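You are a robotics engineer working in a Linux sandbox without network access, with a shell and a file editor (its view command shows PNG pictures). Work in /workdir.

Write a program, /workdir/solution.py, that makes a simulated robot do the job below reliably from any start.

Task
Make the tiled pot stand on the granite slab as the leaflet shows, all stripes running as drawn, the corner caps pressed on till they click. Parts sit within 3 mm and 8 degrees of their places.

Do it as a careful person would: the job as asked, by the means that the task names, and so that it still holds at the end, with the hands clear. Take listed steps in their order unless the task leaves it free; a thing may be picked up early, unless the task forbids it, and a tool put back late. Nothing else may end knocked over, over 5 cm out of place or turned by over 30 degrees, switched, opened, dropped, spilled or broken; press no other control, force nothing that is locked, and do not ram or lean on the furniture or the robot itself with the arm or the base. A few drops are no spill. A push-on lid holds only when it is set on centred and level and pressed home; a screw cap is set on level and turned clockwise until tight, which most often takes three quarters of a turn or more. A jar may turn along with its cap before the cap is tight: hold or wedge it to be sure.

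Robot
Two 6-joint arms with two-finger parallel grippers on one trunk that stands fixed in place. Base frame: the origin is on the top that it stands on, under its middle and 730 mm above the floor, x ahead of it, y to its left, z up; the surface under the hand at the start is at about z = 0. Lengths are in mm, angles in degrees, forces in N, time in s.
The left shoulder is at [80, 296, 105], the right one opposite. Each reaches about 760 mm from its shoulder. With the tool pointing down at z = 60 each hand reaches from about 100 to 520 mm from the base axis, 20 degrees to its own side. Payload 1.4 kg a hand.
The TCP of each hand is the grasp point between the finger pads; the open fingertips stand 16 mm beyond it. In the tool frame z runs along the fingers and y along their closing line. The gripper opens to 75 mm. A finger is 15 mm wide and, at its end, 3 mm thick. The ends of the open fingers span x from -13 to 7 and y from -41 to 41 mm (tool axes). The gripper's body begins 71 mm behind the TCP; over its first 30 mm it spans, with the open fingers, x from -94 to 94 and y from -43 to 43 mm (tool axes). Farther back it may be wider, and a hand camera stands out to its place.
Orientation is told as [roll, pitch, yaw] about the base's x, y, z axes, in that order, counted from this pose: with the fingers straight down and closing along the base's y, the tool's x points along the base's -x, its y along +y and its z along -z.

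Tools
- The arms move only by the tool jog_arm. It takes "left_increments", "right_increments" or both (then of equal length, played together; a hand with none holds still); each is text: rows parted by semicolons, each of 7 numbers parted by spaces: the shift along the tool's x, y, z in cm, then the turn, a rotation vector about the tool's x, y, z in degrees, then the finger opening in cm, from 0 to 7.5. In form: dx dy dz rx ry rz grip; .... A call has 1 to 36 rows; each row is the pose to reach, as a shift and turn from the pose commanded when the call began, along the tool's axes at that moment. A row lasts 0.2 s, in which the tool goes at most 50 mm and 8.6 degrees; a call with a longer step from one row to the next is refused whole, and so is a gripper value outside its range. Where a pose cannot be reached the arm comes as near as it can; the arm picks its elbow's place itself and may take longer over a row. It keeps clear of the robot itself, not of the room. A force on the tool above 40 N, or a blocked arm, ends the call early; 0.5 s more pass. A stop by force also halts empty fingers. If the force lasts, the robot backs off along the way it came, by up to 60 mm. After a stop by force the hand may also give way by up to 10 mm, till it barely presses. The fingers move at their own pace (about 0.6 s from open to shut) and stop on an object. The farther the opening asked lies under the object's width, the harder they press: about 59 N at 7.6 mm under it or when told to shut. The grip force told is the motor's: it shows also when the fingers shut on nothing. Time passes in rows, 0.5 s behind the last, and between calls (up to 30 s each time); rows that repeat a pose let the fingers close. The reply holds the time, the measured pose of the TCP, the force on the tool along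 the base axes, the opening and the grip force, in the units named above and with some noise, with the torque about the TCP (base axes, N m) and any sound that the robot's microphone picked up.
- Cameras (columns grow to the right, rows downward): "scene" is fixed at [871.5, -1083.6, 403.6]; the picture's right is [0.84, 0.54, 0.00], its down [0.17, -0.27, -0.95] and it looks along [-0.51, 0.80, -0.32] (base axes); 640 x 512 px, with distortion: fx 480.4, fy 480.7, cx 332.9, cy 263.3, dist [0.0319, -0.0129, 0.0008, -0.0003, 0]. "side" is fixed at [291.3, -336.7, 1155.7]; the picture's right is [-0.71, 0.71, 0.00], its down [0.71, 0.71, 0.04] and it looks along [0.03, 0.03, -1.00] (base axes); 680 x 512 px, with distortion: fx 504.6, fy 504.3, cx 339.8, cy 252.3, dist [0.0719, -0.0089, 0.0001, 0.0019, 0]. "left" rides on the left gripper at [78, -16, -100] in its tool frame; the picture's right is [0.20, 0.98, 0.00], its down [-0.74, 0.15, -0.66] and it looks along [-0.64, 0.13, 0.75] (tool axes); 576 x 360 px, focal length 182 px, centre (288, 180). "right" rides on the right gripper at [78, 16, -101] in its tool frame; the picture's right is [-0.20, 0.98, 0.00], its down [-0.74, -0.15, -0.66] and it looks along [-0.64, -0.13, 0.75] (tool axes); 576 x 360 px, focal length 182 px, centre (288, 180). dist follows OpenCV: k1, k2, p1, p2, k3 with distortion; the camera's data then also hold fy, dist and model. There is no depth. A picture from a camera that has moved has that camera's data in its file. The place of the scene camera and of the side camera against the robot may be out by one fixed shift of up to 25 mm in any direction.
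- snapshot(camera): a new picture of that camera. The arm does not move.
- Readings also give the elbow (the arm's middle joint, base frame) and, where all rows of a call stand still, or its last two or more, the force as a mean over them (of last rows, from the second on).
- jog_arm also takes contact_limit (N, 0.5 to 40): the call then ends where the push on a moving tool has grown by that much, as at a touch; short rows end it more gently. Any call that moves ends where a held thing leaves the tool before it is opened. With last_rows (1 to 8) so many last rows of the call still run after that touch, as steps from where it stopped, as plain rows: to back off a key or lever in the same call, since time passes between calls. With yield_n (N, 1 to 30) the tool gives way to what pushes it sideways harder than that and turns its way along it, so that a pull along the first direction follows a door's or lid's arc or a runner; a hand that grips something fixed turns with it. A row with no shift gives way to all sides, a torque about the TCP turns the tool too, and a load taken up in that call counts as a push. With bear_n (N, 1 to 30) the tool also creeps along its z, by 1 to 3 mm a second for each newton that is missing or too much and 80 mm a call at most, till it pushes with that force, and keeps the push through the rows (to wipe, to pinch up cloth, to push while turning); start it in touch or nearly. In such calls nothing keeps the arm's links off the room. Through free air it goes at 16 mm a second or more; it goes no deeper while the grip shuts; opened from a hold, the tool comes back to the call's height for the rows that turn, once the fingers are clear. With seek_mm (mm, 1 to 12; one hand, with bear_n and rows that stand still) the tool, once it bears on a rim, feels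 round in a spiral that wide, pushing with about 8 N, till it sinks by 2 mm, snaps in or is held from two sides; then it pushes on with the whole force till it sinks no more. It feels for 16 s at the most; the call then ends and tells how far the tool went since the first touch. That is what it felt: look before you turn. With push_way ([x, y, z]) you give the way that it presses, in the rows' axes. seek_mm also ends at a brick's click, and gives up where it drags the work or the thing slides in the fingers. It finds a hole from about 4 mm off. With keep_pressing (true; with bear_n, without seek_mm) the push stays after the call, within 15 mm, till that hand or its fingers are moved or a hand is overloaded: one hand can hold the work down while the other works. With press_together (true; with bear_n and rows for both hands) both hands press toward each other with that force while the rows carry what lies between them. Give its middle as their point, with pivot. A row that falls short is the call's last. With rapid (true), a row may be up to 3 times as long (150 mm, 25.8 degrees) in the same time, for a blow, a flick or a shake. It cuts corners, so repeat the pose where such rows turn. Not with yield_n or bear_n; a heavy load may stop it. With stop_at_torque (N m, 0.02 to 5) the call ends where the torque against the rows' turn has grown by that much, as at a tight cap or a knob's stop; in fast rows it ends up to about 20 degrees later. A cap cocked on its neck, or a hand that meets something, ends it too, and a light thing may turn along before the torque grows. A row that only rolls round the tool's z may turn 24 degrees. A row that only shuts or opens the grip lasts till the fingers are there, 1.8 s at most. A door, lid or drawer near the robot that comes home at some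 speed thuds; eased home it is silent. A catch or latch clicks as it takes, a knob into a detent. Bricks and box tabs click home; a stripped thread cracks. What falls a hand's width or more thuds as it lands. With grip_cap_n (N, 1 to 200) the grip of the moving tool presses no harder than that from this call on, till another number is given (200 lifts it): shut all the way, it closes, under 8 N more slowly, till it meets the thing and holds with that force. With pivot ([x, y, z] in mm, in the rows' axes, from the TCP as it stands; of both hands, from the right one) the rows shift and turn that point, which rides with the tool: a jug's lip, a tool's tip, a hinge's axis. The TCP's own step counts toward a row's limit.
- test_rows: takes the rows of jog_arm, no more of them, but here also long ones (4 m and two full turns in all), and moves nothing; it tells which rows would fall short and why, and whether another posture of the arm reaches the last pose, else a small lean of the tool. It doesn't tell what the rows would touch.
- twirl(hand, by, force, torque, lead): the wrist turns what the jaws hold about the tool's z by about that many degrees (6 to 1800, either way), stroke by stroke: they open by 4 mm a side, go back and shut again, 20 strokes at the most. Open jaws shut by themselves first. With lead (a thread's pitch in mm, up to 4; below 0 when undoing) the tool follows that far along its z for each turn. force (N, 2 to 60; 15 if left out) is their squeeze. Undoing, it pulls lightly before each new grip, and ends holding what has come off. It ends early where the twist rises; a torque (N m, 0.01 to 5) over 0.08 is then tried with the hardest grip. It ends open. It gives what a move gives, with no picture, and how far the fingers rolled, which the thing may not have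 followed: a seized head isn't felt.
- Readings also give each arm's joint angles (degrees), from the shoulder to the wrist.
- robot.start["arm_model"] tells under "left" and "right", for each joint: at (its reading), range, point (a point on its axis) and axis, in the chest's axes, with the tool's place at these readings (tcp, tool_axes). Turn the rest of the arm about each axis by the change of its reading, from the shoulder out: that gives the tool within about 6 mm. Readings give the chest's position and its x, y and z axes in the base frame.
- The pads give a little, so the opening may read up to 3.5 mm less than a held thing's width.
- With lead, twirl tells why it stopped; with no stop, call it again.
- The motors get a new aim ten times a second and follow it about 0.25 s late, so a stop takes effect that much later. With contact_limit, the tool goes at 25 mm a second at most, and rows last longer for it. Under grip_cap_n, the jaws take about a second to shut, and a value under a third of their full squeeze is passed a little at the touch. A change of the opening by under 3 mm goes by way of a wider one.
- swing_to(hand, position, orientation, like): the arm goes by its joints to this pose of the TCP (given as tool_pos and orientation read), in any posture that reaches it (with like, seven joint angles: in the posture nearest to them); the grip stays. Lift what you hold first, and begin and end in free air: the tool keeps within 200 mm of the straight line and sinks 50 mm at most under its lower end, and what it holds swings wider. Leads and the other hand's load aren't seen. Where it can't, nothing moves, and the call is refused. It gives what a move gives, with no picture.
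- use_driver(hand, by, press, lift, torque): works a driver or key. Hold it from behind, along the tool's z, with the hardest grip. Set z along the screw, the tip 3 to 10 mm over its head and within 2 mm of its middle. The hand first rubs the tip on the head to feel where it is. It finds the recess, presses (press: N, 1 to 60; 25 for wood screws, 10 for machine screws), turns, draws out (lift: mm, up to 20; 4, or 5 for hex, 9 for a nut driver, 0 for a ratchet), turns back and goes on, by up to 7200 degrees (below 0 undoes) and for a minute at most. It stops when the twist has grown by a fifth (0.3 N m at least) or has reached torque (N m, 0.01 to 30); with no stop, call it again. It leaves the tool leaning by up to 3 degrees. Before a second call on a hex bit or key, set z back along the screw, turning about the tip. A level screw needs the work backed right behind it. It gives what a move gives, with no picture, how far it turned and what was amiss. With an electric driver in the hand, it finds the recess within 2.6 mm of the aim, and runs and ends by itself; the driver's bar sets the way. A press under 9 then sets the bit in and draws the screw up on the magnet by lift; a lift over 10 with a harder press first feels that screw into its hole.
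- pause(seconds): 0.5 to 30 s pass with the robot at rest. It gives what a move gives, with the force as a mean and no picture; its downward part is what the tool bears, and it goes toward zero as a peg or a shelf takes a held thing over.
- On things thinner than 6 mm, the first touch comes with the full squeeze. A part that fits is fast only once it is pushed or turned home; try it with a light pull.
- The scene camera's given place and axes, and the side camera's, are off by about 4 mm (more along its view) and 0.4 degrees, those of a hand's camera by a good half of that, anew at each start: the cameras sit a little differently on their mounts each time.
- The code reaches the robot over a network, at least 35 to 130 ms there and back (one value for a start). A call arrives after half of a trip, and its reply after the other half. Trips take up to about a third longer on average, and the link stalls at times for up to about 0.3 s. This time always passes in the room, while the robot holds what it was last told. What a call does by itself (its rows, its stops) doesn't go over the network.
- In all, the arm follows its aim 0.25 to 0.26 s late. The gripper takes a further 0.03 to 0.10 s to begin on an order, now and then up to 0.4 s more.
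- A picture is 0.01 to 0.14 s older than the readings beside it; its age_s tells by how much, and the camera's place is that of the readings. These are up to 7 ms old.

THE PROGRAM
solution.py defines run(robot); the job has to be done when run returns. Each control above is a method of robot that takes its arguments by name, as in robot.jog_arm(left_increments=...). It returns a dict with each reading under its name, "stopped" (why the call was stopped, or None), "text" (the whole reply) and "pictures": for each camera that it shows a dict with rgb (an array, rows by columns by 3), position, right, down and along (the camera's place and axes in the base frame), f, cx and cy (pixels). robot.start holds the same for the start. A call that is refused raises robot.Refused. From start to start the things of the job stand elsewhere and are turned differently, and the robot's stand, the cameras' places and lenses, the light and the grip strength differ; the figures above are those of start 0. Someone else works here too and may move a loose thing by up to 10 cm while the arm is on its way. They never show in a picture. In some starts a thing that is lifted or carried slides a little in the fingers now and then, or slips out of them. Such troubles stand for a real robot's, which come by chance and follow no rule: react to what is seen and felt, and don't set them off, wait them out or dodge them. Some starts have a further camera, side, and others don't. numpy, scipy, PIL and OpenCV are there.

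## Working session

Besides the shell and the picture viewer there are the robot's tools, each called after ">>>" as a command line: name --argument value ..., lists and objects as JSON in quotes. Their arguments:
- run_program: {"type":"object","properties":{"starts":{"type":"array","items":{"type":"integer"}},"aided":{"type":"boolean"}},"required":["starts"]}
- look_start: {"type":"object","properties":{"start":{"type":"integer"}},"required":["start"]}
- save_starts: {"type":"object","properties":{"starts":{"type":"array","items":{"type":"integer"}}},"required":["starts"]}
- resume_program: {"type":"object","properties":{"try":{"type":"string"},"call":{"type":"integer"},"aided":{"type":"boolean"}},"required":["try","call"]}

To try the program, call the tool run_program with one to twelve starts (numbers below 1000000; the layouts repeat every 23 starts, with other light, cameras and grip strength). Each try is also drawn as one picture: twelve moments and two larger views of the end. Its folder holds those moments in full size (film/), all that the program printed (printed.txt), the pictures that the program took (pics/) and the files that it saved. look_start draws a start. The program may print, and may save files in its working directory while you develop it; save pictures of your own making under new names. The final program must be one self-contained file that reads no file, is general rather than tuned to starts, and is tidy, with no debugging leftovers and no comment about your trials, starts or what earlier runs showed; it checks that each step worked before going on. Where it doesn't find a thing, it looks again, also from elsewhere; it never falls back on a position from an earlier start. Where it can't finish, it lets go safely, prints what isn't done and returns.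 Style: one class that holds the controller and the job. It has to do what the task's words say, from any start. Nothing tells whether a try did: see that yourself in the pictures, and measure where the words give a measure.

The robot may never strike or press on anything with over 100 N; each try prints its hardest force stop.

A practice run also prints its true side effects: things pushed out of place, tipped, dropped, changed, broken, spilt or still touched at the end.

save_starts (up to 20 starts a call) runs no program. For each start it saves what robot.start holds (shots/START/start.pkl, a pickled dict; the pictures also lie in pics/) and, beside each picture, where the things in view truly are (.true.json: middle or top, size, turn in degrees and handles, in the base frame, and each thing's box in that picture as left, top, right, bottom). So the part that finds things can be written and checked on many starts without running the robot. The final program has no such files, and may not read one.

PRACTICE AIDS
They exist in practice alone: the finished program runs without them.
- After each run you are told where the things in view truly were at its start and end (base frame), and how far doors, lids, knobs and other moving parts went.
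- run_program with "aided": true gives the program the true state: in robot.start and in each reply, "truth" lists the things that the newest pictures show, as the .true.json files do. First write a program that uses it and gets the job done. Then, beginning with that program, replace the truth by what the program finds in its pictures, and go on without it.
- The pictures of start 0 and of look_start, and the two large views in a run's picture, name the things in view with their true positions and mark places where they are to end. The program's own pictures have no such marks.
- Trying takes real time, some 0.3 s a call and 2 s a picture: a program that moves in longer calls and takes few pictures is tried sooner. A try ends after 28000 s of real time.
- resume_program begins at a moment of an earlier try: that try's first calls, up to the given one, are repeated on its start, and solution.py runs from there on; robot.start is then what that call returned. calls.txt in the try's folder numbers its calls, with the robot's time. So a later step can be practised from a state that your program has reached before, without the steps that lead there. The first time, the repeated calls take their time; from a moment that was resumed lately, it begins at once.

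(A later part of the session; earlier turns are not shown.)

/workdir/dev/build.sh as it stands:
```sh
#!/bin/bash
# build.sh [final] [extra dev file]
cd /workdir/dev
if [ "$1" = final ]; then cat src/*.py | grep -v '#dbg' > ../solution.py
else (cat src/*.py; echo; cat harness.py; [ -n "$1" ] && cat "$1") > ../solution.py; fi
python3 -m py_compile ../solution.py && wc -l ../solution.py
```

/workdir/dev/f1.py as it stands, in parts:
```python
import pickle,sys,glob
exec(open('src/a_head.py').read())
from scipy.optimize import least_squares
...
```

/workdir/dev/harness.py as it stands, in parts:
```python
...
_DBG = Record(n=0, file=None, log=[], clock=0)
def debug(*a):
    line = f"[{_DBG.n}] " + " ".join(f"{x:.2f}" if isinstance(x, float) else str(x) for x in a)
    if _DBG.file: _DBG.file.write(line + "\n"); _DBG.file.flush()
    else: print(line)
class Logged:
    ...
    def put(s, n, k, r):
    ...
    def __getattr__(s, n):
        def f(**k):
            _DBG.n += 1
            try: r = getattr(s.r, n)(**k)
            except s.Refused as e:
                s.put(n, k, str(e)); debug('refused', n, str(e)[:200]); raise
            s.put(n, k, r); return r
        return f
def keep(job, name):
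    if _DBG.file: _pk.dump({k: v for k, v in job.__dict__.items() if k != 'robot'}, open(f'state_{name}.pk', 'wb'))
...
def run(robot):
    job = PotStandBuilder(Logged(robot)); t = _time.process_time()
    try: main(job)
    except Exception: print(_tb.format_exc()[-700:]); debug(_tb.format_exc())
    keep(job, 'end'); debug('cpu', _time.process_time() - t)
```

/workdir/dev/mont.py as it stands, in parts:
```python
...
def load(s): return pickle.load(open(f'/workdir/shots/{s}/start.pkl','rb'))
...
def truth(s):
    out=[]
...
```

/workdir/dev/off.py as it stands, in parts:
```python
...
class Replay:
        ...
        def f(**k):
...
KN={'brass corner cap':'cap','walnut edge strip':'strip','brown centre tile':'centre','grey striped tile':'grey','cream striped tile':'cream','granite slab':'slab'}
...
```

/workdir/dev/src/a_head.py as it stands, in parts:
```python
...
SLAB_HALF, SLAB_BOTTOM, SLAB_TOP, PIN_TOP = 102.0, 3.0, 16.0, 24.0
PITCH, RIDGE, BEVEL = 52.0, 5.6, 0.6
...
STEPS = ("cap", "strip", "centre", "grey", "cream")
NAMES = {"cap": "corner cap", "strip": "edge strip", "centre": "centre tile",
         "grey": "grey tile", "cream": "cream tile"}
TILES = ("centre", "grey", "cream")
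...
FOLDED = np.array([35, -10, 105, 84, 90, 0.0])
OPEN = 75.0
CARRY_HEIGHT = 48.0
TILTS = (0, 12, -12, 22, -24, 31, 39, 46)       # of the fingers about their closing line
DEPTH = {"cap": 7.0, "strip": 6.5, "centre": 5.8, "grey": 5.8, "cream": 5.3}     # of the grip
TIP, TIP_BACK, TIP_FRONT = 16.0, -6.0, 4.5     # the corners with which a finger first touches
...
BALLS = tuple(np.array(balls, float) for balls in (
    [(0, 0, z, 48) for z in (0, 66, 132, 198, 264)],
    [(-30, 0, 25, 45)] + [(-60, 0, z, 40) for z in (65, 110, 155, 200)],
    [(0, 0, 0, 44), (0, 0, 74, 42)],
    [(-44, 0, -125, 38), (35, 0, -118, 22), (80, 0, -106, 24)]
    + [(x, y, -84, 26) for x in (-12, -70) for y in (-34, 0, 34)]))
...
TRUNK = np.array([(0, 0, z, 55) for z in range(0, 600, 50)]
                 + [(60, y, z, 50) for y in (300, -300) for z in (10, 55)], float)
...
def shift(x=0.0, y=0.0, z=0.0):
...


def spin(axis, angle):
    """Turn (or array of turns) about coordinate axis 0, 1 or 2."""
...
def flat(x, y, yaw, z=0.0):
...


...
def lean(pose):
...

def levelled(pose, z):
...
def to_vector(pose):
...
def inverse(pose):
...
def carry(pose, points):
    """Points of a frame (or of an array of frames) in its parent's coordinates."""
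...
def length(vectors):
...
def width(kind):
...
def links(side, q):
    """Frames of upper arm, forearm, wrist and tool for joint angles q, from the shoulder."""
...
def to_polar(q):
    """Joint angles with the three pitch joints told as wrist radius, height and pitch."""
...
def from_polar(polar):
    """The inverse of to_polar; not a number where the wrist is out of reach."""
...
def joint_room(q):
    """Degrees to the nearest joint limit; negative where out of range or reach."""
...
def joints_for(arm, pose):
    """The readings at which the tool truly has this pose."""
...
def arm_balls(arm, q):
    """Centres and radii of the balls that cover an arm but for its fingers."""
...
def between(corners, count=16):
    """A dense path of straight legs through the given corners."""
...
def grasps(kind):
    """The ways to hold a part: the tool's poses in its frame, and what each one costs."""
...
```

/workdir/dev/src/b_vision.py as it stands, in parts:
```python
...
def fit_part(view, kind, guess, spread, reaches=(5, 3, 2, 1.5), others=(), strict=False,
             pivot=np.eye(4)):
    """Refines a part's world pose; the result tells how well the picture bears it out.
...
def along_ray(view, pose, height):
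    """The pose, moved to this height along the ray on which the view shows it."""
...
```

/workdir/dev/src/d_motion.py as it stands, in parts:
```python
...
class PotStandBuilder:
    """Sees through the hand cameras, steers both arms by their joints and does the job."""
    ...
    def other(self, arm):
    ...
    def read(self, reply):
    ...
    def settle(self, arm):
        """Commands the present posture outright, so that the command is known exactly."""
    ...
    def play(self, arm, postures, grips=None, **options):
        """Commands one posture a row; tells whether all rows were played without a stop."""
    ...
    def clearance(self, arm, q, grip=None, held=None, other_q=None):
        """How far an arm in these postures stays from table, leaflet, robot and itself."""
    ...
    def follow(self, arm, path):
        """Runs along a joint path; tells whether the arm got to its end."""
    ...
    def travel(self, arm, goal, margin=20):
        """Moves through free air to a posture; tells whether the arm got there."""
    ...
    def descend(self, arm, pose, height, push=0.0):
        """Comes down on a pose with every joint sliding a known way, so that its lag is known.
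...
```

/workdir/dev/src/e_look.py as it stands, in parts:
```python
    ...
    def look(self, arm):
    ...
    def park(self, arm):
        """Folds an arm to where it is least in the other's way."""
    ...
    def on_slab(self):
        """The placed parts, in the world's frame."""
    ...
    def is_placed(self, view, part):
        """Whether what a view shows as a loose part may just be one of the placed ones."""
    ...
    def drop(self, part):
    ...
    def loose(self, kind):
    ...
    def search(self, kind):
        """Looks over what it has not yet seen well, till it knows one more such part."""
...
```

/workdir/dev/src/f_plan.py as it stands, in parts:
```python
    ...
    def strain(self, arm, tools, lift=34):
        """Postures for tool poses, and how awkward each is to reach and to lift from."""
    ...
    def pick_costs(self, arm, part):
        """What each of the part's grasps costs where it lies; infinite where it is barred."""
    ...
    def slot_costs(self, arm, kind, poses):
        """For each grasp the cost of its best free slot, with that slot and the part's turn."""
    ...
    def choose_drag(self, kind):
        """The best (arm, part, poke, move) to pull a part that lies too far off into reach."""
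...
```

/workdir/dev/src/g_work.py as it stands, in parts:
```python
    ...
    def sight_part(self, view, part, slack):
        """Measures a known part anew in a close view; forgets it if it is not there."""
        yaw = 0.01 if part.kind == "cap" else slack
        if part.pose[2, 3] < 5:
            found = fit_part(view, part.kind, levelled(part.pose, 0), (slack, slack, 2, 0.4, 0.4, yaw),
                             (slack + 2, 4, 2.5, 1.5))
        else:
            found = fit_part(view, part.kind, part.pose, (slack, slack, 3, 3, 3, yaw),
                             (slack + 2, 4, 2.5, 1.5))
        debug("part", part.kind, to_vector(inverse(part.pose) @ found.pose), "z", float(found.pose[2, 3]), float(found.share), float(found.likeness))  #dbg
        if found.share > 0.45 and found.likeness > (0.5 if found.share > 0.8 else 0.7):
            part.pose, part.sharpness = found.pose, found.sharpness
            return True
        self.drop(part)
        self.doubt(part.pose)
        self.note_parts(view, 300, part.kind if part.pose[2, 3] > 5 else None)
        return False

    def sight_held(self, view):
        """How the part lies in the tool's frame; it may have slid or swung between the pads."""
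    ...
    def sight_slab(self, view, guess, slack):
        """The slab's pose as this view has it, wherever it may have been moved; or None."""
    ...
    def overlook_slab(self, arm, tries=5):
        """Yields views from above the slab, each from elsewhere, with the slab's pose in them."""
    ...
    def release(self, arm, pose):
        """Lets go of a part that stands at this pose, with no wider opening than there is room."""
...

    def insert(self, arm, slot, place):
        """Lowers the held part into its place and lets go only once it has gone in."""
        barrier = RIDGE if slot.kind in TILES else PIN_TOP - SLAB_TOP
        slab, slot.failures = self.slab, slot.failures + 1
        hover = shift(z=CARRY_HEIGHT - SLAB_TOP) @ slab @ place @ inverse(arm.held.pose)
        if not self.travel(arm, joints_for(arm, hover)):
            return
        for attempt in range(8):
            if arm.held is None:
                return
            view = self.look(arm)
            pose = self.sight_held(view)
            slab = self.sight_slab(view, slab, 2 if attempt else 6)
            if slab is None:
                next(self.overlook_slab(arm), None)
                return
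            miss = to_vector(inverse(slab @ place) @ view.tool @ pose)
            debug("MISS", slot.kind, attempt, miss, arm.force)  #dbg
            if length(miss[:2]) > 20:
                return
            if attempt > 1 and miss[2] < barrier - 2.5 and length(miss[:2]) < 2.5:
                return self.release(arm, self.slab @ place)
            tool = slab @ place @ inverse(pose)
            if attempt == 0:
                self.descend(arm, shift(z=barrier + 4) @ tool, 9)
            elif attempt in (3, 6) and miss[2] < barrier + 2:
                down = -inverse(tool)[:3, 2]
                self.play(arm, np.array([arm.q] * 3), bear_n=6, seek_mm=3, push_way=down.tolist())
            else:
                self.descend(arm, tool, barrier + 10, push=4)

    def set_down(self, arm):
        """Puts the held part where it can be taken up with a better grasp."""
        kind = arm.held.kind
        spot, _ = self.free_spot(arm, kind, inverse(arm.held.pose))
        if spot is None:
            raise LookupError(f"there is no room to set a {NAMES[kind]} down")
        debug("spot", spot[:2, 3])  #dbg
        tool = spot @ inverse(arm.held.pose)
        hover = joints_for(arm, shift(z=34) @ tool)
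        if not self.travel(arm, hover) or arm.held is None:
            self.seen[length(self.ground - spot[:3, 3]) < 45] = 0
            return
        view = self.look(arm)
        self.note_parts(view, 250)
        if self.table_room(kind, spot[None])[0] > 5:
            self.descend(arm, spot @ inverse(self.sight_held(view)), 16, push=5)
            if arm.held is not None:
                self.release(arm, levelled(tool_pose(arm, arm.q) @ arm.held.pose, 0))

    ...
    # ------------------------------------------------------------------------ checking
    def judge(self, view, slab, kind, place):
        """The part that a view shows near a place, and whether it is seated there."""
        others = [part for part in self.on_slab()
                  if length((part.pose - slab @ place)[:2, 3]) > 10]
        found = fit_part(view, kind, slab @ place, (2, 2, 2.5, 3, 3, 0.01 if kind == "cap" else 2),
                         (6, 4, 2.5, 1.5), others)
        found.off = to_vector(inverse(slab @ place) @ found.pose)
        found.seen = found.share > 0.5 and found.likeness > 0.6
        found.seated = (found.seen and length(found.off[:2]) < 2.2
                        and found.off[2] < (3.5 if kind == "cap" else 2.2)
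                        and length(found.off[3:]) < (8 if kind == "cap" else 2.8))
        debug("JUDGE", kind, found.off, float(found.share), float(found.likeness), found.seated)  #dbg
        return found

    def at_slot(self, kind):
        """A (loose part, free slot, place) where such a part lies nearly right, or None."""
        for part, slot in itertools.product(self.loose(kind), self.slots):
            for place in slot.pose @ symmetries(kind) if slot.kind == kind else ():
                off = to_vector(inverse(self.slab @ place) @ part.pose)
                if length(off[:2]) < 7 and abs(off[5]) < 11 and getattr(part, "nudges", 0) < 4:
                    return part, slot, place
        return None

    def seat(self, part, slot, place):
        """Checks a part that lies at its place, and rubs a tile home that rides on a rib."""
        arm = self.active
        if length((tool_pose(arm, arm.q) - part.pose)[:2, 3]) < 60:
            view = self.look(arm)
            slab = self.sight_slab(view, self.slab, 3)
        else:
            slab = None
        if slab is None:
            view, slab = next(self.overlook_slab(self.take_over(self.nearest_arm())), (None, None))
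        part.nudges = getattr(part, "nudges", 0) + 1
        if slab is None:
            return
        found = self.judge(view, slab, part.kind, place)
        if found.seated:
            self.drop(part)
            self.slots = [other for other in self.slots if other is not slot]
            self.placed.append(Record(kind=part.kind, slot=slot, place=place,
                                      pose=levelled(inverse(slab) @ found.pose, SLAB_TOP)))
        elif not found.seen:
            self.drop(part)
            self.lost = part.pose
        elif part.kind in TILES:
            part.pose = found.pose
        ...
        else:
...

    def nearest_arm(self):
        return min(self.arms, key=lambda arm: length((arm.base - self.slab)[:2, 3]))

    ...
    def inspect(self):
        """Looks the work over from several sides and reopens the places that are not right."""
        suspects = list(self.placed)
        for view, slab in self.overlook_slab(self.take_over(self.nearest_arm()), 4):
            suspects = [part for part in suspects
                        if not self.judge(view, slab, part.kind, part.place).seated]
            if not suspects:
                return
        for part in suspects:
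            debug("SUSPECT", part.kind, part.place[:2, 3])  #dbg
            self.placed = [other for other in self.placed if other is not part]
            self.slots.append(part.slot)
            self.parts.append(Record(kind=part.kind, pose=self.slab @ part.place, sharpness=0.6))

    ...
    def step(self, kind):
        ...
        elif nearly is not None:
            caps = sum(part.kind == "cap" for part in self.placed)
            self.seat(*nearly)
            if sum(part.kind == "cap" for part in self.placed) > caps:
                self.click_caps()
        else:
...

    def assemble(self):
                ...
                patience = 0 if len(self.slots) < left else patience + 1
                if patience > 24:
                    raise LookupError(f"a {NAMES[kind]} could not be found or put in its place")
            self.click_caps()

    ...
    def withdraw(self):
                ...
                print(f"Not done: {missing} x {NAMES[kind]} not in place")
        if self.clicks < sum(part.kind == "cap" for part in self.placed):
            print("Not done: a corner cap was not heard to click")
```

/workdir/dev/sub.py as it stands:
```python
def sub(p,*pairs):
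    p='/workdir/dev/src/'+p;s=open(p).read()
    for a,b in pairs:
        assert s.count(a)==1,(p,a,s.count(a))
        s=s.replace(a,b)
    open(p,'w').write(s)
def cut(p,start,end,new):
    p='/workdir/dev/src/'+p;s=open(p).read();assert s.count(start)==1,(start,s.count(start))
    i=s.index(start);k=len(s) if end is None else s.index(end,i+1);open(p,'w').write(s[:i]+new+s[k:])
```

```bash
cd /workdir/dev; python3 - <<'E'
from sub import *
cut('g_work.py','    def insert(self','    def set_down(self','''    def insert(self, arm, slot, place):
        """Lowers the held part into its place and lets go only once it has gone in."""
        kind = slot.kind
        barrier = RIDGE if kind in TILES else PIN_TOP - SLAB_TOP
        slab, slot.failures = self.slab, slot.failures + 1
        hover = shift(z=CARRY_HEIGHT - SLAB_TOP) @ slab @ place @ inverse(arm.held.pose)
        if not self.travel(arm, joints_for(arm, hover)):
            return
        bias, blocked = np.eye(4), 0
        for attempt in range(8):
            if arm.held is None:
                return
            view = self.look(arm)
            seen = view.tool @ bias @ self.sight_held(view)
            slab = self.sight_slab(view, slab, 2 if attempt else 6)
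            if slab is None:
                next(self.overlook_slab(arm), None)
                return
            goal = slab @ place
            *aside, height = (inverse(goal) @ seen)[:3, 3]
            debug("MISS", slot.kind, attempt, to_vector(inverse(goal) @ seen), arm.force)  #dbg
            if length(aside) > 20:
                return
            if attempt > 1:
                if kind == "cap":         # too small for its distance to be told by its size
                    aside = (along_ray(view, seen, goal[2, 3] + 1) - goal)[:2, 3]
                if (height < 4.6 and length(aside) < (2.2 if kind == "cap" else 2.8)
                        or kind in TILES and attempt > 2 and height < 7 and length(aside) < 1.5):
                    return self.release(arm, self.slab @ place)
                blocked += height > 10.3
                if blocked > 1:           # something lies there already
                    arm.held.tries = 3
                    self.parts.append(Record(kind=kind, pose=self.slab @ place, sharpness=0.6))
                    return
                if kind == "cap" and 4.6 <= height:
                    true = along_ray(view, seen, goal[2, 3] + barrier)     # it rests on the stud
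                    if height < 11:
                        bias, seen = inverse(view.tool) @ true @ inverse(seen) @ view.tool @ bias, true
            tool = goal @ inverse(seen) @ view.tool
            if attempt == 0:
                self.descend(arm, shift(z=barrier + 4) @ tool, 9)
            elif attempt in (4, 6) and kind not in TILES and height < barrier + 2:
                down = -inverse(tool)[:3, 2]
                self.play(arm, np.array([arm.q] * 3), bear_n=6, seek_mm=3, push_way=down.tolist())
            else:
                self.descend(arm, tool, barrier + 10, push=4)

''')
cut('g_work.py','    def judge(self','    def at_slot(self','''    def judge(self, view, slab, kind, place):
        """The part that a view shows near a place, and whether it is seated there.

        A cap or strip that rests on its pins fits the picture only well beside its place.
        """
        goal = slab @ place
        others = [part for part in self.on_slab() if length((part.pose - goal)[:2, 3]) > 10]
        free = (2, 2, 2.5, 3, 3, 0.01 if kind == "cap" else 2)
        home = {"cap": (2, 2, 0.7, 0.5, 0.5, 0.01), "strip": (1.5, 1.5, 0.5, 0.3, 0.3, 0.5)}
        for spread in [home[kind], free] if kind in home else [free]:
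            found = fit_part(view, kind, goal, spread, (6, 4, 2.5, 1.5), others)
            off = to_vector(inverse(goal) @ found.pose)
            found.seen = found.share > 0.5 and found.likeness > 0.6
            if kind in TILES:
                found.seated = length(off[:2]) < 1.8 and off[2] < 2 and length(off[3:]) < 2.5
            else:
                found.seated = (spread is not free and length(off[:2]) < (2 if kind == "cap" else 3)
                                and (kind == "strip" or found.share > 0.78))
            found.seated = found.seated and found.seen
            debug("JUDGE", kind, off, float(found.share), float(found.likeness), found.seated)  #dbg
            if found.seated:
                break
        return found

''')
sub('g_work.py',
('''        if found.seated:
            self.drop(part)
            self.slots = [other for other in self.slots if other is not slot]
            self.placed.append(Record(kind=part.kind, slot=slot, place=place,
                                      pose=levelled(inverse(slab) @ found.pose, SLAB_TOP)))
''','''        if found.seated or part.kind == "cap" and self.clicks > self.count("cap") and found.seen:
            self.drop(part)
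            self.slots = [other for other in self.slots if other is not slot]
            self.placed.append(Record(kind=part.kind, slot=slot, pose=place))
'''),
('''        suspects = list(self.placed)
''','''        suspects = [part for part in self.placed if part.kind != "cap" or self.clicks < 4]
'''),
('self.judge(view, slab, part.kind, part.place)','self.judge(view, slab, part.kind, part.pose)'),
('debug("SUSPECT", part.kind, part.place[:2, 3])','debug("SUSPECT", part.kind, part.pose[:2, 3])'),
('pose=self.slab @ part.place, sharpness=0.6','pose=self.slab @ part.pose, sharpness=0.6'),
('''            caps = sum(part.kind == "cap" for part in self.placed)
            self.seat(*nearly)
            if sum(part.kind == "cap" for part in self.placed) > caps:
''','''            caps = self.count("cap")
            self.seat(*nearly)
            if self.count("cap") > caps:
'''),
('if self.clicks < sum(part.kind == "cap" for part in self.placed):','if self.clicks < self.count("cap"):'),
('''    def nearest_arm(self):''','''    def count(self, kind):
        return sum(part.kind == kind for part in self.placed)

    def nearest_arm(self):'''),
('''        if found.share > 0.45 and found.likeness > (0.5 if found.share > 0.8 else 0.7):
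''','''        double = part.pose[2, 3] > 5 and part.sharpness < 1 and self.is_placed(view, found)
        if found.share > 0.45 and found.likeness > (0.5 if found.share > 0.8 else 0.7) and not double:
'''),
('f"there is no room to set a {NAMES[kind]} down"','f"there is no room to set the {NAMES[kind]} down"'),
('f"a {NAMES[kind]} could not be found or put in its place"','f"one {NAMES[kind]} could not be found or put in its place"'),
('patience > 24','patience > PATIENCE'),
)
sub('g_work.py',('double = part.pose[2, 3] > 5 and part.sharpness < 1 and self.is_placed(view, found)','double = (part.pose[2, 3] > 5 and any(part is known for known in self.parts)\n                  and self.is_placed(view, found))'))
sub('a_head.py',('CARRY_HEIGHT = 48.0\n','CARRY_HEIGHT = 48.0\nPATIENCE = 24                                   # steps without a part put in its place\n'))
s=open('harness.py').read()
s=s.replace("            s.put(n, k, r); return r","            s.put(n, k, r)\n            if r.get('clock', 0) > LIMIT: raise TimeoutError('dev limit')\n            return r")
s=s.replace("def debug(*a):","LIMIT = 1500; PATIENCE = 12\ndef debug(*a):")
s=s.replace("debug('cpu', _time.process_time() - t)","debug('cpu', _time.process_time() - t, 'rss', __import__('resource').getrusage(0).ru_maxrss // 1024)")
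open('harness.py','w').write(s)
E
./build.sh; free -m; cat tm.py; sed -n 1,30p mont.py
```

```text
1876 ../solution.py
               total        used        free      shared  buff/cache   available
Mem:            3987         314        3312          13         585        3673
Swap:              0           0           0
import sys,glob,os,re
for d in sys.argv[1:]:
    T={int(l.split()[0]):(float(l.split()[1]),l.split()[3]) for l in open(d+'/calls.txt') if l[0].isdigit()}
    S=sorted((int(re.findall(r'_(\d+)\.pk',f)[0]),os.path.getmtime(f)) for f in glob.glob(d+'/state_*.pk') if 'end' not in f)
    S=[s for s in S if s[0] in T]
    S=S[::max(1,len(S)//12)]
    for (a,ta),(b,tb) in zip(S,S[1:]):
        n=sum(T[i][1]=='snapshot' for i in range(a+1,b+1))
        print(d[-10:],a,b,'sim %.0f real %.0f ratio %.2f pics %d calls %d'%(T[b][0]-T[a][0],tb-ta,(tb-ta)/max(T[b][0]-T[a][0],1),n,b-a-n))
import pickle,cv2,numpy as np,sys
def load(s): return pickle.load(open(f'/workdir/shots/{s}/start.pkl','rb'))
def mont(ims,cols,scale=1.0):
    h=max(i.shape[0] for i in ims); w=max(i.shape[1] for i in ims)
    rows=(len(ims)+cols-1)//cols
    M=np.zeros((rows*h,cols*w,3),np.uint8)
    for k,i in enumerate(ims):
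        M[k//cols*h:k//cols*h+i.shape[0],k%cols*w:k%cols*w+i.shape[1]]=i
    if scale!=1: M=cv2.resize(M,None,fx=scale,fy=scale,interpolation=cv2.INTER_AREA if scale<1 else cv2.INTER_CUBIC)
    return M
def save(p,rgb): cv2.imwrite(p,rgb[...,::-1])
import json,glob
def truth(s):
    out=[]
    for f in glob.glob(f'/workdir/shots/{s}/pics/*.true.json'):
        for t in json.load(open(f))['things']:
            if not any(o['name']==t['name'] and o['centre']==t['centre'] for o in out): out.append(t)
    return out
```

```bash
cd /workdir/dev; python3 - <<'E'
from mont import *
for t in truth(9): print(t['name'],t['centre'],t.get('yaw'),t.get('size'))
E
grep -l "choose_pick\|pick_costs" t*.py; ls ../shots | wc -l
```

```text
granite slab [325.0, -41.0, 12.0] -91.0 [204.0, 204.0, 24.0]
brown centre tile [105.0, 20.0, 6.0] -61.0 [48.0, 48.0, 11.0]
grey striped tile [328.0, -216.0, 6.0] -159.0 [48.0, 48.0, 11.0]
grey striped tile [280.0, 282.0, 6.0] 14.0 [48.0, 48.0, 11.0]
grey striped tile [325.0, 394.0, 6.0] -49.0 [48.0, 48.0, 11.0]
grey striped tile [246.0, 128.0, 6.0] 67.0 [48.0, 48.0, 11.0]
cream striped tile [140.0, 192.0, 6.0] -160.0 [48.0, 48.0, 11.0]
cream striped tile [430.0, 239.0, 6.0] -122.0 [48.0, 48.0, 11.0]
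cream striped tile [489.0, -20.0, 6.0] -170.0 [48.0, 48.0, 11.0]
cream striped tile [392.0, 139.0, 6.0] 24.0 [48.0, 48.0, 11.0]
walnut edge strip [119.0, -141.0, 6.0] 130.0 [156.0, 18.0, 11.0]
walnut edge strip [223.0, -367.0, 6.0] 49.0 [156.0, 18.0, 11.0]
walnut edge strip [459.0, -283.0, 6.0] -112.0 [156.0, 18.0, 11.0]
walnut edge strip [444.0, -453.0, 6.0] -15.0 [156.0, 18.0, 11.0]
brass corner cap [244.0, -263.0, 6.0] -132.0 [19.0, 19.0, 11.0]
brass corner cap [131.0, -295.0, 6.0] 98.0 [19.0, 19.0, 11.0]
t11.py
40
```

```bash
cd /workdir/dev; cat > t36.py <<'E'
from off import *
import off; off.debug=lambda *a:0
class R: 
    class Refused(Exception): pass
for s in range(23):
    r=R();r.start=pickle.load(open(f'/workdir/shots/{s}/start.pkl','rb'));j=PotStandBuilder(r)
    T=truth(s);S=[t for t in T if 'slab' in t['name']][0];j.slab=flat(*S['centre'][:2],S['yaw']);j.leaflet=flat(900,0,0)
    j.parts=[Record(kind=KN[t['name']],pose=flat(*t['centre'][:2],t['yaw']),sharpness=1) for t in T if t['name'] in KN and 'slab' not in t['name']]
    j.travel=lambda *a:True
    for a in j.arms: j.park(a); a.q=a.rest.copy()
    out=[]
    for kind in STEPS:
        for sl in [x for x in j.slots if x.kind==kind]:
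            keepS=j.slots;j.slots=[sl];c=[j.slot_costs(a,kind,grasps(kind)[0])[0] for a in j.arms];j.slots=keepS
            if not np.isfinite(np.min(c)): out.append(f'SLOT {kind} {(j.slab@sl.pose)[:2,3].round()}')
        for p in j.loose(kind):
            c=[j.pick_costs(a,p) for a in j.arms];e=[j.slot_costs(a,kind,grasps(kind)[0])[0] for a in j.arms]
            if not np.isfinite(np.min(c)):
                keepP=j.loose;j.loose=lambda k:[p];dr=j.choose_drag(kind);j.loose=keepP
                out.append(f'{"drag" if dr else "NONE"} {kind} {p.pose[:2,3]}')
            elif not np.isfinite(np.min(np.add(c,e))): out.append('h')
        j.parts=[p for p in j.parts if p.kind!=kind]
    print(s,S['centre'][:2],*out,flush=True)
E
time python3 t36.py
```

```text
0 [354.0, -350.0] drag strip [ 781. -356.] h
1 [418.0, 169.0] drag cream [714. 190.] h
2 [330.0, -50.0]
3 [465.0, -181.0] drag cap [ 741. -416.] h h
4 [295.0, -52.0]
5 [400.0, -145.0] drag strip [ 599. -580.] drag strip [ 798. -321.]
6 [424.0, -164.0] h drag strip [ 622. -466.]
7 [310.0, -39.0]
8 [403.0, 154.0] h
9 [325.0, -41.0] drag cap [ 131. -295.]
10 [336.0, 58.0] h
11 [410.0, 156.0] drag grey [794. 231.] drag cream [757. 418.]
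12 [333.0, 122.0] NONE cream [145. 389.]
13 [330.0, -150.0] drag cap [ 139. -325.]
14 [330.0, 150.0]
15 [343.0, -11.0]
16 [410.0, -226.0] drag strip [ 746. -386.]
17 [330.0, 50.0]
18 [322.0, -133.0]
19 [310.0, 205.0]
20 [330.0, 150.0]
21 [331.0, 47.0]
22 [323.0, -141.0]
real	2m24.666s
user	1m38.721s
sys	0m30.056s
```

```bash
cd /workdir/dev; cat > t37.py <<'E'
from off import *
import off; off.debug=lambda *a:0
class R: 
    class Refused(Exception): pass
for s,xy in ((9,(131,-295)),(12,(145,389)),(13,(139,-325))):
    r=R();r.start=pickle.load(open(f'/workdir/shots/{s}/start.pkl','rb'));j=PotStandBuilder(r)
    T=truth(s);S=[t for t in T if 'slab' in t['name']][0];j.slab=flat(*S['centre'][:2],S['yaw']);j.leaflet=flat(900,0,0)
    j.parts=[Record(kind=KN[t['name']],pose=flat(*t['centre'][:2],t['yaw']),sharpness=1) for t in T if t['name'] in KN and 'slab' not in t['name']]
    j.travel=lambda *a:True
    for a in j.arms: j.park(a); a.q=a.rest.copy()
    p=min(j.parts,key=lambda p:length(p.pose[:2,3]-xy))
    for a in j.arms:
        poses=grasps(p.kind)[0];q,st=j.strain(a,p.pose@poses);rows=[]
        for k in np.flatnonzero(joint_room(q)>-3):
            c,rad=arm_balls(a,q[k]);up,h=len(BALLS[0]),-len(BALLS[3])
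            fold=(length(c[h:,None]-c[None,:up])-rad[h:,None]-rad[:up]).min()
            o,sz=arm_balls(j.other(a),j.other(a).rest)
            tr=(length(c[up+2:,None]-TRUNK[:,:3])-rad[up+2:,None]-TRUNK[:,3]).min()
            rows.append((j.clearance(a,q[k],width(p.kind)+7,other_q=j.other(a).rest),fold,tr,(c[:,2]-rad).min(),joint_room(q[k]),st[k],180-lean(poses[k]),q[k]))
        print(s,a.name,len(rows))
        for r_ in sorted(rows,key=lambda r:-min(r[0],r[4]))[:5]: print('   ',np.round(r_[:7],1),r_[7].round())
E
time python3 t37.py; grep -h -A3 "guard\|robot itself" ../runs/009*/debug.txt | head -20
```

```text
9 left 13
    [  0.4 252.7  20.5   8.4  41.5   2.   46. ] [ 76.  53.  57.  31.  58. -35.]
    [-12.1 269.   11.6   8.4  55.4   1.9  46. ] [ 80.  47.  71.  16.  74. -16.]
    [-13.3 227.8  13.   25.5  24.1   2.4  39. ] [ 78.  61.  40.  47.  63. -37.]
    [-24.2 245.3   7.4  25.5  40.4   2.   39. ] [ 80.  53.  56.  32.  76. -17.]
    [-24.9 273.1  -3.5   8.4  59.1   1.9  46. ] [83. 45. 75. 12. 91.  1.]
9 right 82
    [-20.1  -4.1  29.6  42.2  23.8   0.6  24. ] [-24.  -6. 145.  64.  83.  16.]
    [-25.6  -9.6  14.8  42.2  24.    0.6  24. ] [-37. -10. 148.  64.  80.  23.]
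    [-27.9 -11.9  17.1  57.2  24.9   0.6  12. ] [-20. -21. 149.  63.  86.  22.]
    [-32.3 -16.3  24.2  57.2  25.3   0.5  12. ] [-10. -19. 148.  63.  88.  12.]
    [-32.5 -16.5   8.4  42.2  24.    0.6  24. ] [ 50. -12. 149.  64. 101. -26.]
12 left 19
    [-1.8 14.2 37.7 43.9 28.   0.5 24. ] [ -7.  -7. 145.  60. 107. -42.]
    [-11.4   4.6  32.7  57.2  27.7   0.5  12. ] [-15. -19. 147.  59. 100. -53.]
    [-12.7   3.3  26.9  43.9  26.9   0.5  24. ] [-91. -12. 148.  59.  72.  49.]
    [-13.7   2.3  64.3  43.9  22.2   0.7  24. ] [-49.   8. 130.  66.  89.   3.]
    [-14.2   1.8  31.3  57.2   9.4   0.9  22. ] [-35. -28. 148.  66. 111. 109.]
12 right 0
13 left 6
    [ -4.9 253.4  12.4   8.4  31.1   2.3  46. ] [ 78.  59.  47.  32.  65. -26.]
    [-16.6 266.5  -8.9   8.4  43.4   2.1  46. ] [81. 53. 59. 20. 81. -8.]
    [-19.  222.2 -10.9  25.5  21.4   3.   39. ] [81. 63. 37. 40. 82. -9.]
    [-26.7 228.4 -26.7  25.5  21.5   3.   39. ] [84. 63. 38. 40. 97.  9.]
    [-29.6 267.2 -29.6   8.4  43.4   2.1  46. ] [85. 53. 59. 20. 98.  8.]
13 right 85
    [-7.9  8.1 31.5 42.2 24.6  0.6 24. ] [-49.  -6. 144.  63.  81.  22.]
    [-19.9  -3.9  32.5  57.2  26.4   0.5  12. ] [-35. -17. 147.  62.  87.  18.]
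    [-19.9  -3.9  46.1  42.2  24.    0.6  24. ] [-38.  -2. 141.  64.  84.  14.]
    [-25.2  -9.2  19.7  57.1  25.9   0.5  12. ] [-44. -20. 149.  62.  85.  28.]
    [-25.7  -9.7  14.7  42.2  25.    0.6  24. ] [-61. -10. 148.  63.  78.  29.]
real	0m3.846s
user	0m2.258s
sys	0m0.270s
```

```bash
cd /workdir/dev; grep -h "refused\|reach\|itself" ../runs/00[6-9]*/debug.txt | cut -c1-330 | awk '{k=substr($0,index($0," "),60); if(c[k]++<2)print}' | head -20; cat x_survey.py x_blind.py | head -40; grep -n "test_rows" ../runs/*/calls.txt | head -3
```

```text
[361] stopped left None ['left hand out of reach, approached as far as the arm can:row 7 (row 7: joint 4 at its end (1 is at the shoulder); short by 6.0 mm and 0.0 degrees)']
[362] stopped left None ['left hand out of reach, approached as far as the arm can:row 5 (row 5: joint 4 at its end (1 is at the shoulder); short by 6.0 mm and 0.0 degrees)']
[484] stopped left None ["left hand out of reach, approached as far as the arm can:row 4 (row 4: the arm would meet the robot's body; short by 6.0 mm and 0.0 degrees)"]
[486] stopped left None ["left hand out of reach, approached as far as the arm can:row 2 (row 2: the arm would meet the robot's body; short by 3.0 mm and 4.0 degrees)"]
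[489] refused swing_to it found no way there; nothing moved
[491] refused swing_to it found no way there; nothing moved
[545] stopped right None ["right hand out of reach, approached as far as the arm can:row 10 (row 10: the arm would meet the robot's body; short by 3.0 mm and 0.0 degrees)"]
def main(job):
    views = job.survey()
    for a in job.arms: debug(a.name, a.model)
    debug('slab', job.slab[:2,3], heading(job.slab))
    job.views = views
    for v in views: v.image = v.image.astype(np.uint8); v.clear = None
def main(job):
    for arm in job.arms:
        fold = np.array([arm.q[0], -10, 105, 85, 90, arm.q[5]])
        for q in [fold] + [np.r_[35, fold[1:5], r] for r in (-105, -35, 35, 105)]:
            path = from_polar(between(to_polar(np.array([arm.command, q]))))
            job.play(arm, paced(arm.side, path, 40, 7.5))
            job.robot.snapshot(camera=arm.name)
            debug(arm.name, arm.q - q)
    job.robot.snapshot(camera='side');job.robot.snapshot(camera='scene')
../runs/003_start2/calls.txt:2:2 0.9 s test_rows
```

```bash
cd /workdir/dev; cat > x_guard.py <<'E'
def main(job):
    arm, oth = job.arms
    job.fold(oth); job.follow(oth, between([oth.command, np.r_[-30, FOLDED[1:]]])); job.fold(arm); job.settle(arm)
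    start = np.array([0, 10, 100, 70, 90, 0.])
    job.follow(arm, between([arm.command, start])); job.settle(arm)
    rng = np.random.default_rng(1); out = []
    poses = grasps('cap')[0]
    while len(out) < 330:
        r, a = rng.uniform(60, 150), rng.uniform(-1.4, 1.9)
        g = poses[rng.integers(len(poses))]
        if lean(g) < 180 - 32: continue
        tool = flat(60 + r * np.cos(a), 300 + r * np.sin(a), 0, rng.choice([0, 0, 30])) @ g
        q = joints_for(arm, tool)
        if joint_room(q) < 2: continue
        c, rad = arm_balls(arm, q); up, h = len(BALLS[0]), -len(BALLS[3])
        fold = (length(c[h:, None] - c[None, :up]) - rad[h:, None] - rad[:up]).min()
        if not -30 < fold < 30: continue
        pol = to_polar(q); mid = pol.copy(); mid[1] += 90
        path = from_polar(np.vstack([np.linspace(to_polar(arm.command), mid, 7)[1:], np.linspace(mid, pol, 31)[1:]]))
        if joint_room(path).min() < 0: continue
        steps = to_vector(inverse(links(1, arm.command)[3]) @ links(1, path)[3])
        rows = np.c_[steps[:, :3] / 10, steps[:, 3:], np.full(36, 3.8)]
        text = ";".join(" ".join(f"{v:.4f}" for v in row) for row in rows)
        try: rep = job.robot.test_rows(left_increments=text)['text']
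        except job.robot.Refused as e: rep = 'REFUSED ' + str(e)
        out.append((path, rep))
        if len(out) < 4: print(rep[:500])
        _pk.dump(out, open('guard.pk', 'wb'))
E
./build.sh x_guard.py
```

```text
1904 ../solution.py
```

>>> run_program --starts '[9]'

```text
start 9: the program ran to its end; ended at 70 s after 336 calls; force stops 0; side effects: none; picture: runs/010_start9/film.png
truly, at the start (base frame, mm): granite slab middle [325.0, -41.0, 12.0], turned -91.0 degrees; brown centre tile middle [105.0, 20.0, 6.0], turned -61.0 degrees; grey striped tile middle [328.0, -216.0, 6.0], turned -159.0 degrees; grey striped tile middle [280.0, 282.0, 6.0], turned 14.0 degrees; grey striped tile middle [325.0, 394.0, 6.0], turned -49.0 degrees; grey striped tile middle [246.0, 128.0, 6.0], turned 67.0 degrees; cream striped tile middle [140.0, 192.0, 6.0], turned -160.0 degrees; cream striped tile middle [430.0, 239.0, 6.0], turned -122.0 degrees; cream striped tile middle [489.0, -20.0, 6.0], turned -170.0 degrees; cream striped tile middle [392.0, 139.0, 6.0], turned 24.0 degrees; walnut edge strip middle [119.0, -141.0, 6.0], turned 130.0 degrees; walnut edge strip middle [223.0, -367.0, 6.0], turned 49.0 degrees; walnut edge strip middle [459.0, -283.0, 6.0], turned -112.0 degrees; walnut edge strip middle [444.0, -453.0, 6.0], turned -15.0 degrees; brass corner cap middle [244.0, -263.0, 6.0], turned -132.0 degrees; brass corner cap middle [131.0, -295.0, 6.0], turned 98.0 degrees
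truly, at the end (base frame, mm): granite slab middle [325.0, -41.0, 12.0], turned -91.0 degrees; brown centre tile middle [105.0, 20.0, 6.0], turned -61.0 degrees; grey striped tile middle [328.0, -216.0, 6.0], turned -159.0 degrees; grey striped tile middle [280.0, 282.0, 6.0], turned 14.0 degrees; grey striped tile middle [325.0, 394.0, 6.0], turned -49.0 degrees; grey striped tile middle [246.0, 128.0, 6.0], turned 67.0 degrees; cream striped tile middle [140.0, 192.0, 6.0], turned -160.0 degrees; cream striped tile middle [430.0, 239.0, 6.0], turned -122.0 degrees; cream striped tile middle [489.0, -20.0, 6.0], turned -170.0 degrees; cream striped tile middle [392.0, 139.0, 6.0], turned 24.0 degrees; walnut edge strip middle [119.0, -141.0, 6.0], turned 130.0 degrees; walnut edge strip middle [223.0, -367.0, 6.0], turned 49.0 degrees; walnut edge strip middle [459.0, -283.0, 6.0], turned -112.0 degrees; walnut edge strip middle [444.0, -453.0, 6.0], turned -15.0 degrees; brass corner cap middle [244.0, -263.0, 6.0], turned -132.0 degrees; brass corner cap middle [131.0, -295.0, 6.0], turned 98.0 degrees
every row is in reach
left hand would fall short: row 16, 17, 18, 19, 20, 21, 22, 23, 24, 25, 26, 27, 28, 29, 30, 31, 32, 33, 34, 35, 36 (row 16: the arm would meet the robot's body; short by 4.0 mm and 0.0 degrees; no clear posture reaches the last pose from here)
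left hand would fall short: row 32, 33, 34, 35, 36 (row 32: the arm would meet the robot's body; short by 5.0 mm and 0.0 degrees; no clear posture reaches the last pose from here; it does with the tool turned by [-12.0, 4.0, -8.0] degrees about the base axes)
```

```bash
cd /workdir/dev; cat > t38.py <<'E'
from off import *
from scipy.optimize import minimize
D=pickle.load(open('../runs/010_start9/guard.pk','rb'))
ok,bad=[],[]
for path,rep in D:
    m=re.search(r'\(row (\d+): ([^;]*); short by ([\d.]+)',rep)
    if 'every row' in rep: ok+=[path[-1],path[-4]]
    elif m and 'body' in m[2]:
        k=int(m[1])-1
        if k>3: bad.append(path[k]);ok.append(path[k-2]) if float(m[3])>0 else 0
    else: print(rep[:150])
ok,bad=np.array(ok),np.array(bad);print(len(ok),len(bad))
pickle.dump((ok,bad),open('guard.pkl','wb'))
def gaps(q):
    F=links(1,q);B=[b.copy() for b in BALLS];B[3][1:3,1]=-np.array([8,16])
    up=carry(F[0],B[0][:,:3]);h=carry(F[3],B[3][:,:3])
    return length(h[:,:,None]-up[:,None])-B[3][:,3][:,None]-B[0][:,3]
for nm,q in (('ok',ok),('bad',bad)):
    g=gaps(q);f=g.min(axis=(1,2));print(nm,np.percentile(f,[0,2,10,25,50,75,90,98,100]).round())
    F=links(1,q);hub=F[3][:,:3,3]
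g=gaps(bad)
for i in np.argsort(-g.min(axis=(1,2)))[::5]:
    F=links(1,bad[i]);print(bad[i].round(),g[i].min().round(),np.unravel_index(g[i].argmin(),g[i].shape),F[3][:3,3].round())
E
python3 t38.py | sed 's/np.int64//g'
```

```text
left hand would fall short: row 6, 7, 8, 9, 10, 11, 12, 13, 14, 15, 16, 17, 18, 19, 20, 21, 22, 23, 24, 25, 26, 27, 28, 29, 30, 31, 32, 33, 34, 35, 36
left hand would fall short: row 6, 7, 8, 9, 10, 11, 12, 13, 14, 15, 16, 17, 18, 19, 20, 21, 22, 23, 24, 25, 26, 27, 28, 29, 30, 31, 32, 33, 34, 35, 36
left hand would fall short: row 6, 7, 8, 9, 10, 11, 12, 13, 14, 15, 16, 17, 18, 19, 20, 21, 22, 23, 24, 25, 26, 27, 28, 29, 30, 31, 32, 33, 34, 35, 36
left hand would fall short: row 6, 7, 8, 9, 10, 11, 12, 13, 14, 15, 16, 17, 18, 19, 20, 21, 22, 23, 24, 25, 26, 27, 28, 29, 30, 31, 32, 33, 34, 35, 36
left hand would fall short: row 6, 7, 8, 9, 10, 11, 12, 13, 14, 15, 16, 17, 18, 19, 20, 21, 22, 23, 24, 25, 26, 27, 28, 29, 30, 31, 32, 33, 34, 35, 36
left hand would fall short: row 6, 7, 8, 9, 10, 11, 12, 13, 14, 15, 16, 17, 18, 19, 20, 21, 22, 23, 24, 25, 26, 27, 28, 29, 30, 31, 32, 33, 34, 35, 36
left hand would fall short: row 6, 7, 8, 9, 10, 11, 12, 13, 14, 15, 16, 17, 18, 19, 20, 21, 22, 23, 24, 25, 26, 27, 28, 29, 30, 31, 32, 33, 34, 35, 36
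left hand would fall short: row 5, 6, 7, 8, 9, 10, 11, 12, 13, 14, 15, 16, 17, 18, 19, 20, 21, 22, 23, 24, 25, 26, 27, 28, 29, 30, 31, 32, 33, 34, 35,
left hand would fall short: row 6, 7, 8, 9, 10, 11, 12, 13, 14, 15, 16, 17, 18, 19, 20, 21, 22, 23, 24, 25, 26, 27, 28, 29, 30, 31, 32, 33, 34, 35, 36
left hand would fall short: row 6, 7, 8, 9, 10, 11, 12, 13, 14, 15, 16, 17, 18, 19, 20, 21, 22, 23, 24, 25, 26, 27, 28, 29, 30, 31, 32, 33, 34, 35, 36
left hand would fall short: row 6, 7, 8, 9, 10, 11, 12, 13, 14, 15, 16, 17, 18, 19, 20, 21, 22, 23, 24, 25, 26, 27, 28, 29, 30, 31, 32, 33, 34, 35, 36
left hand would fall short: row 6, 7, 8, 9, 10, 11, 12, 13, 14, 15, 16, 17, 18, 19, 20, 21, 22, 23, 24, 25, 26, 27, 28, 29, 30, 31, 32, 33, 34, 35, 36
left hand would fall short: row 6, 7, 8, 9, 10, 11, 12, 13, 14, 15, 16, 17, 18, 19, 20, 21, 22, 23, 24, 25, 26, 27, 28, 29, 30, 31, 32, 33, 34, 35, 36
left hand would fall short: row 6, 7, 8, 9, 10, 11, 12, 13, 14, 15, 16, 17, 18, 19, 20, 21, 22, 23, 24, 25, 26, 27, 28, 29, 30, 31, 32, 33, 34, 35, 36
411 221
ok [-17. -11.  -4.   3.  13.  25.  34.  48.  98.]
bad [-16. -14.  -8.  -2.   8.  22.  33.  54.  89.]
[-125.    6.  131.   56.   71.   52.] 89.0 ((5), (0)) [-34. 199. -84.]
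[-105.    3.  135.   61.   77.   33.] 54.0 ((5), (0)) [ 24. 142. -84.]
[-90. -16. 142.  53.  91. -50.] 41.0 ((2), (0)) [-36. 154. -82.]
[ 84. -21. 145.  55.  89. -96.] 35.0 ((6), (0)) [  61. -163.  -83.]
[-100.  -21.  144.   59.   79. -100.] 34.0 ((6), (0)) [-38. 160. -82.]
[-57.  -1. 132.  69. 105. -34.] 33.0 ((2), (1)) [ 16. 145. -53.]
[ 65. -22. 145.  58.  67. -96.] 31.0 ((3), (0)) [  46. -153.  -83.]
[-88. -17. 139.  65.  81.  51.] 29.0 ((5), (0)) [ 63. 125. -53.]
[-63. -24. 146.  56.  79. -83.] 26.0 ((3), (0)) [ 62. 142. -83.]
[-77.  -7. 139.  59.  86.  23.] 25.0 ((2), (0)) [ 57. 115. -84.]
[ 71. -14. 144.  57.  99. -49.] 23.0 ((3), (0)) [ 95. -97. -84.]
[ 40. -17. 139.  67.  82.  39.] 22.0 ((5), (0)) [  53. -112.  -53.]
[ 84. -30. 142.  65. 111.  84.] 21.0 ((5), (0)) [  34. -144.  -53.]
[-85. -32. 143.  62. 112.  73.] 19.0 ((5), (0)) [-11. 148. -52.]
[ 42. -23. 148.  60.  59. -99.] 17.0 ((3), (0)) [  70. -131.  -84.]
[  39.  -23.  147.   62.   59. -103.] 16.0 ((3), (0)) [  75. -124.  -84.]
[-98. -33. 151.  51. 110.  60.] 14.0 ((5), (0)) [-41. 143. -82.]
[ 82. -16. 142.  53.  89. -38.] 12.0 ((2), (0)) [  44. -142.  -83.]
[-44. -27. 152.  54.  78.  96.] 11.0 ((8), (0)) [159.  47. -83.]
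[-63. -28. 142.  66.  91.  57.] 10.0 ((5), (0)) [ 86.  91. -53.]
[-41. -16. 146.  59.  98. -40.] 10.0 ((3), (0)) [ 45. 107. -83.]
[-104.  -27.  147.   50.   82.  -44.] 9.0 ((2), (0)) [-45. 145. -82.]
[-52. -35. 153.  51.  61. -69.] 8.0 ((3), (0)) [123.  84. -84.]
[ 35. -33. 143.  71. 102.  95.] 7.0 ((5), (0)) [ 98. -81. -53.]
[ -9. -25. 149.  64.  67.  70.] 6.0 ((8), (0)) [115. -86. -54.]
[ 56. -34. 144.  61.  81. -44.] 5.0 ((2), (0)) [  78. -106.  -53.]
[-40. -35. 145.  66. 112.  79.] 4.0 ((5), (0)) [ 84. 101. -53.]
[-124.   -6.  136.   72.   84.   15.] 2.0 ((2), (1)) [-26.  91. -53.]
[-15. -32. 150.  57. 101.  64.] 1.0 ((5), (0)) [126.  27. -83.]
[-26. -40. 155.  51.  62. -63.] 1.0 ((3), (0)) [140.  20. -84.]
[ 20.  -5. 137.  59.  94. -20.] 0.0 ((2), (0)) [134. -20. -84.]
[-17. -30. 150.  60.  90. 103.] -1.0 ((8), (0)) [147.  -1. -84.]
[-18. -30. 150.  60.  90. 102.] -1.0 ((8), (0)) [145.   2. -84.]
[-24. -34. 151.  56. 100.  56.] -2.0 ((5), (0)) [115.  44. -83.]
[-28. -29. 150.  59.  90. -68.] -3.0 ((3), (0)) [ 83.  90. -83.]
[-11. -33. 152.  60. 121.  89.] -4.0 ((5), (0)) [111.  72. -85.]
[ 39. -39. 146.  64.  82. -40.] -5.0 ((2), (0)) [ 89. -67. -53.]
[ 18. -12. 140.  52.  90. -22.] -6.0 ((2), (0)) [152. -32. -84.]
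[-79. -23. 139.  53.  87. -19.] -7.0 ((2), (0)) [ 28. 170. -52.]
[ 46. -30. 150.  41.  77. -32.] -8.0 ((2), (0)) [ 111. -134.  -83.]
[-52.   2. 137.  64.  87.   8.] -9.0 ((2), (1)) [ 71.  68. -85.]
[ 57. -31. 144.  67.  89.  17.] -10.0 ((2), (1)) [ 39. -85. -53.]
[ 35. -41. 149.  48.  68. -41.] -12.0 ((2), (0)) [ 113. -122.  -53.]
[ 61. -40. 147.  52.  97.  19.] -14.0 ((2), (0)) [  79. -128.  -52.]
[-83. -38. 147.  50.  97.  16.] -16.0 ((2), (0)) [ 12. 159. -52.]
```

```bash
cd /workdir/dev; cat > t39.py <<'E'
from off import *
from scipy.optimize import least_squares
ok,bad=pickle.load(open('guard.pkl','rb'));Q=np.vstack([ok,bad]);y=np.r_[np.ones(len(ok)),-np.ones(len(bad))]
F=links(1,Q);tur=spin(2,-Q[:,0]);I=np.tile(np.eye(4),(len(Q),1,1))
H=np.array([(-44,0,-125,38),(35,-8,-118,22),(80,-16,-106,24)]+[(x,yy,-84,26) for x in (-12,-70) for yy in (-34,0,34)]+[(-25,30,-50,22),(-25,-30,-50,22),(-10,22,-10,10),(-10,-22,-10,10)],float)
O=[(I,(x,yy,-100,20)) for x in (-30,30) for yy in (-70,70)]+[(I,(0,0,-70,45)),(tur,(0,0,-40,45)),(tur,(20,30,0,35)),(tur,(20,-30,0,35)),(F[0],(0,0,60,35)),(F[0],(0,0,130,35))]
def gaps(p):
    h=p[:H.size].reshape(-1,4);o=p[H.size:].reshape(-1,4)
    hc=carry(F[3],h[:,:3]);oc=np.stack([carry(f,b[None,:3])[:,0] for (f,_),b in zip(O,o)],1)
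    return length(hc[:,:,None]-oc[:,None])-h[:,3][:,None]-o[:,3]
p0=np.r_[H.ravel(),np.ravel([b for _,b in O])]
def res(p,t):
    g=gaps(p).reshape(len(Q),-1);m=g.min(1);g=m-t*np.log(np.exp(-(g-m[:,None])/t).sum(1))
    return np.r_[np.logaddexp(0,-y*g/1.5+1)*.7,(p-p0)/np.r_[np.full(H.size,8),np.full(len(p)-H.size,20)]]
p=p0
for t in (4,2,.7): p=least_squares(res,p,args=(t,),loss='soft_l1',max_nfev=25).x
g=gaps(p);f=g.min(axis=(1,2));print('acc',(np.sign(f)==y).mean(),np.percentile(f[y>0],[0,2,10,50]).round(1),np.percentile(f[y<0],[50,90,98,100]).round(1))
print(p[:H.size].reshape(-1,4).round());print(p[H.size:].reshape(-1,4).round())
import collections;print(collections.Counter(tuple(map(int,np.unravel_index(x.argmin(),x.shape))) for x in g[y<0]).most_common())
E
time python3 t39.py
```

```text
acc 0.9129746835443038 [-5.6 -1.5  0.6  4.4] [-2.2  0.3  3.3 14.5]
[[ -44.    0. -125.   38.]
 [  38.  -10. -114.   18.]
 [  77.  -17. -122.   20.]
 [  -6.  -50.  -63.   20.]
 [ -12.   -0.  -84.   26.]
 [  -6.   51.  -64.   21.]
 [ -73.  -42.  -68.   28.]
 [ -70.    0.  -84.   26.]
 [ -61.   41.  -71.   30.]
 [ -31.   32.  -44.   27.]
 [ -32.  -32.  -43.   28.]
 [  -2.   37.   -4.   12.]
 [  -7.  -36.  -19.   19.]]
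[[ -30.  -70. -100.   20.]
 [ -32.  147. -106.   20.]
 [  -6.  -63.  -65.   52.]
 [  -1.   70.  -63.   41.]
 [  -2.    0.  -71.   42.]
 [  -3.   -0.  -39.   41.]
 [  26.    9.   17.   30.]
 [  18.   -3.    0.   44.]
 [  15.    4.   42.   38.]
 [  92.   70.  156.   52.]]
[((2, 8), 30), ((5, 7), 27), ((11, 3), 21), ((12, 2), 21), ((12, 3), 21), ((3, 7), 15), ((11, 2), 9), ((2, 7), 8), ((8, 7), 8), ((5, 3), 8), ((6, 7), 7), ((6, 2), 6), ((3, 3), 5), ((10, 2), 5), ((3, 2), 4), ((9, 3), 4), ((2, 6), 4), ((2, 9), 4), ((5, 2), 3), ((8, 3), 2), ((2, 3), 2), ((1, 7), 2), ((10, 3), 1), ((8, 6), 1), ((6, 3), 1), ((2, 2), 1), ((11, 1), 1)]
real	1m36.707s
user	1m18.829s
sys	0m21.210s
```

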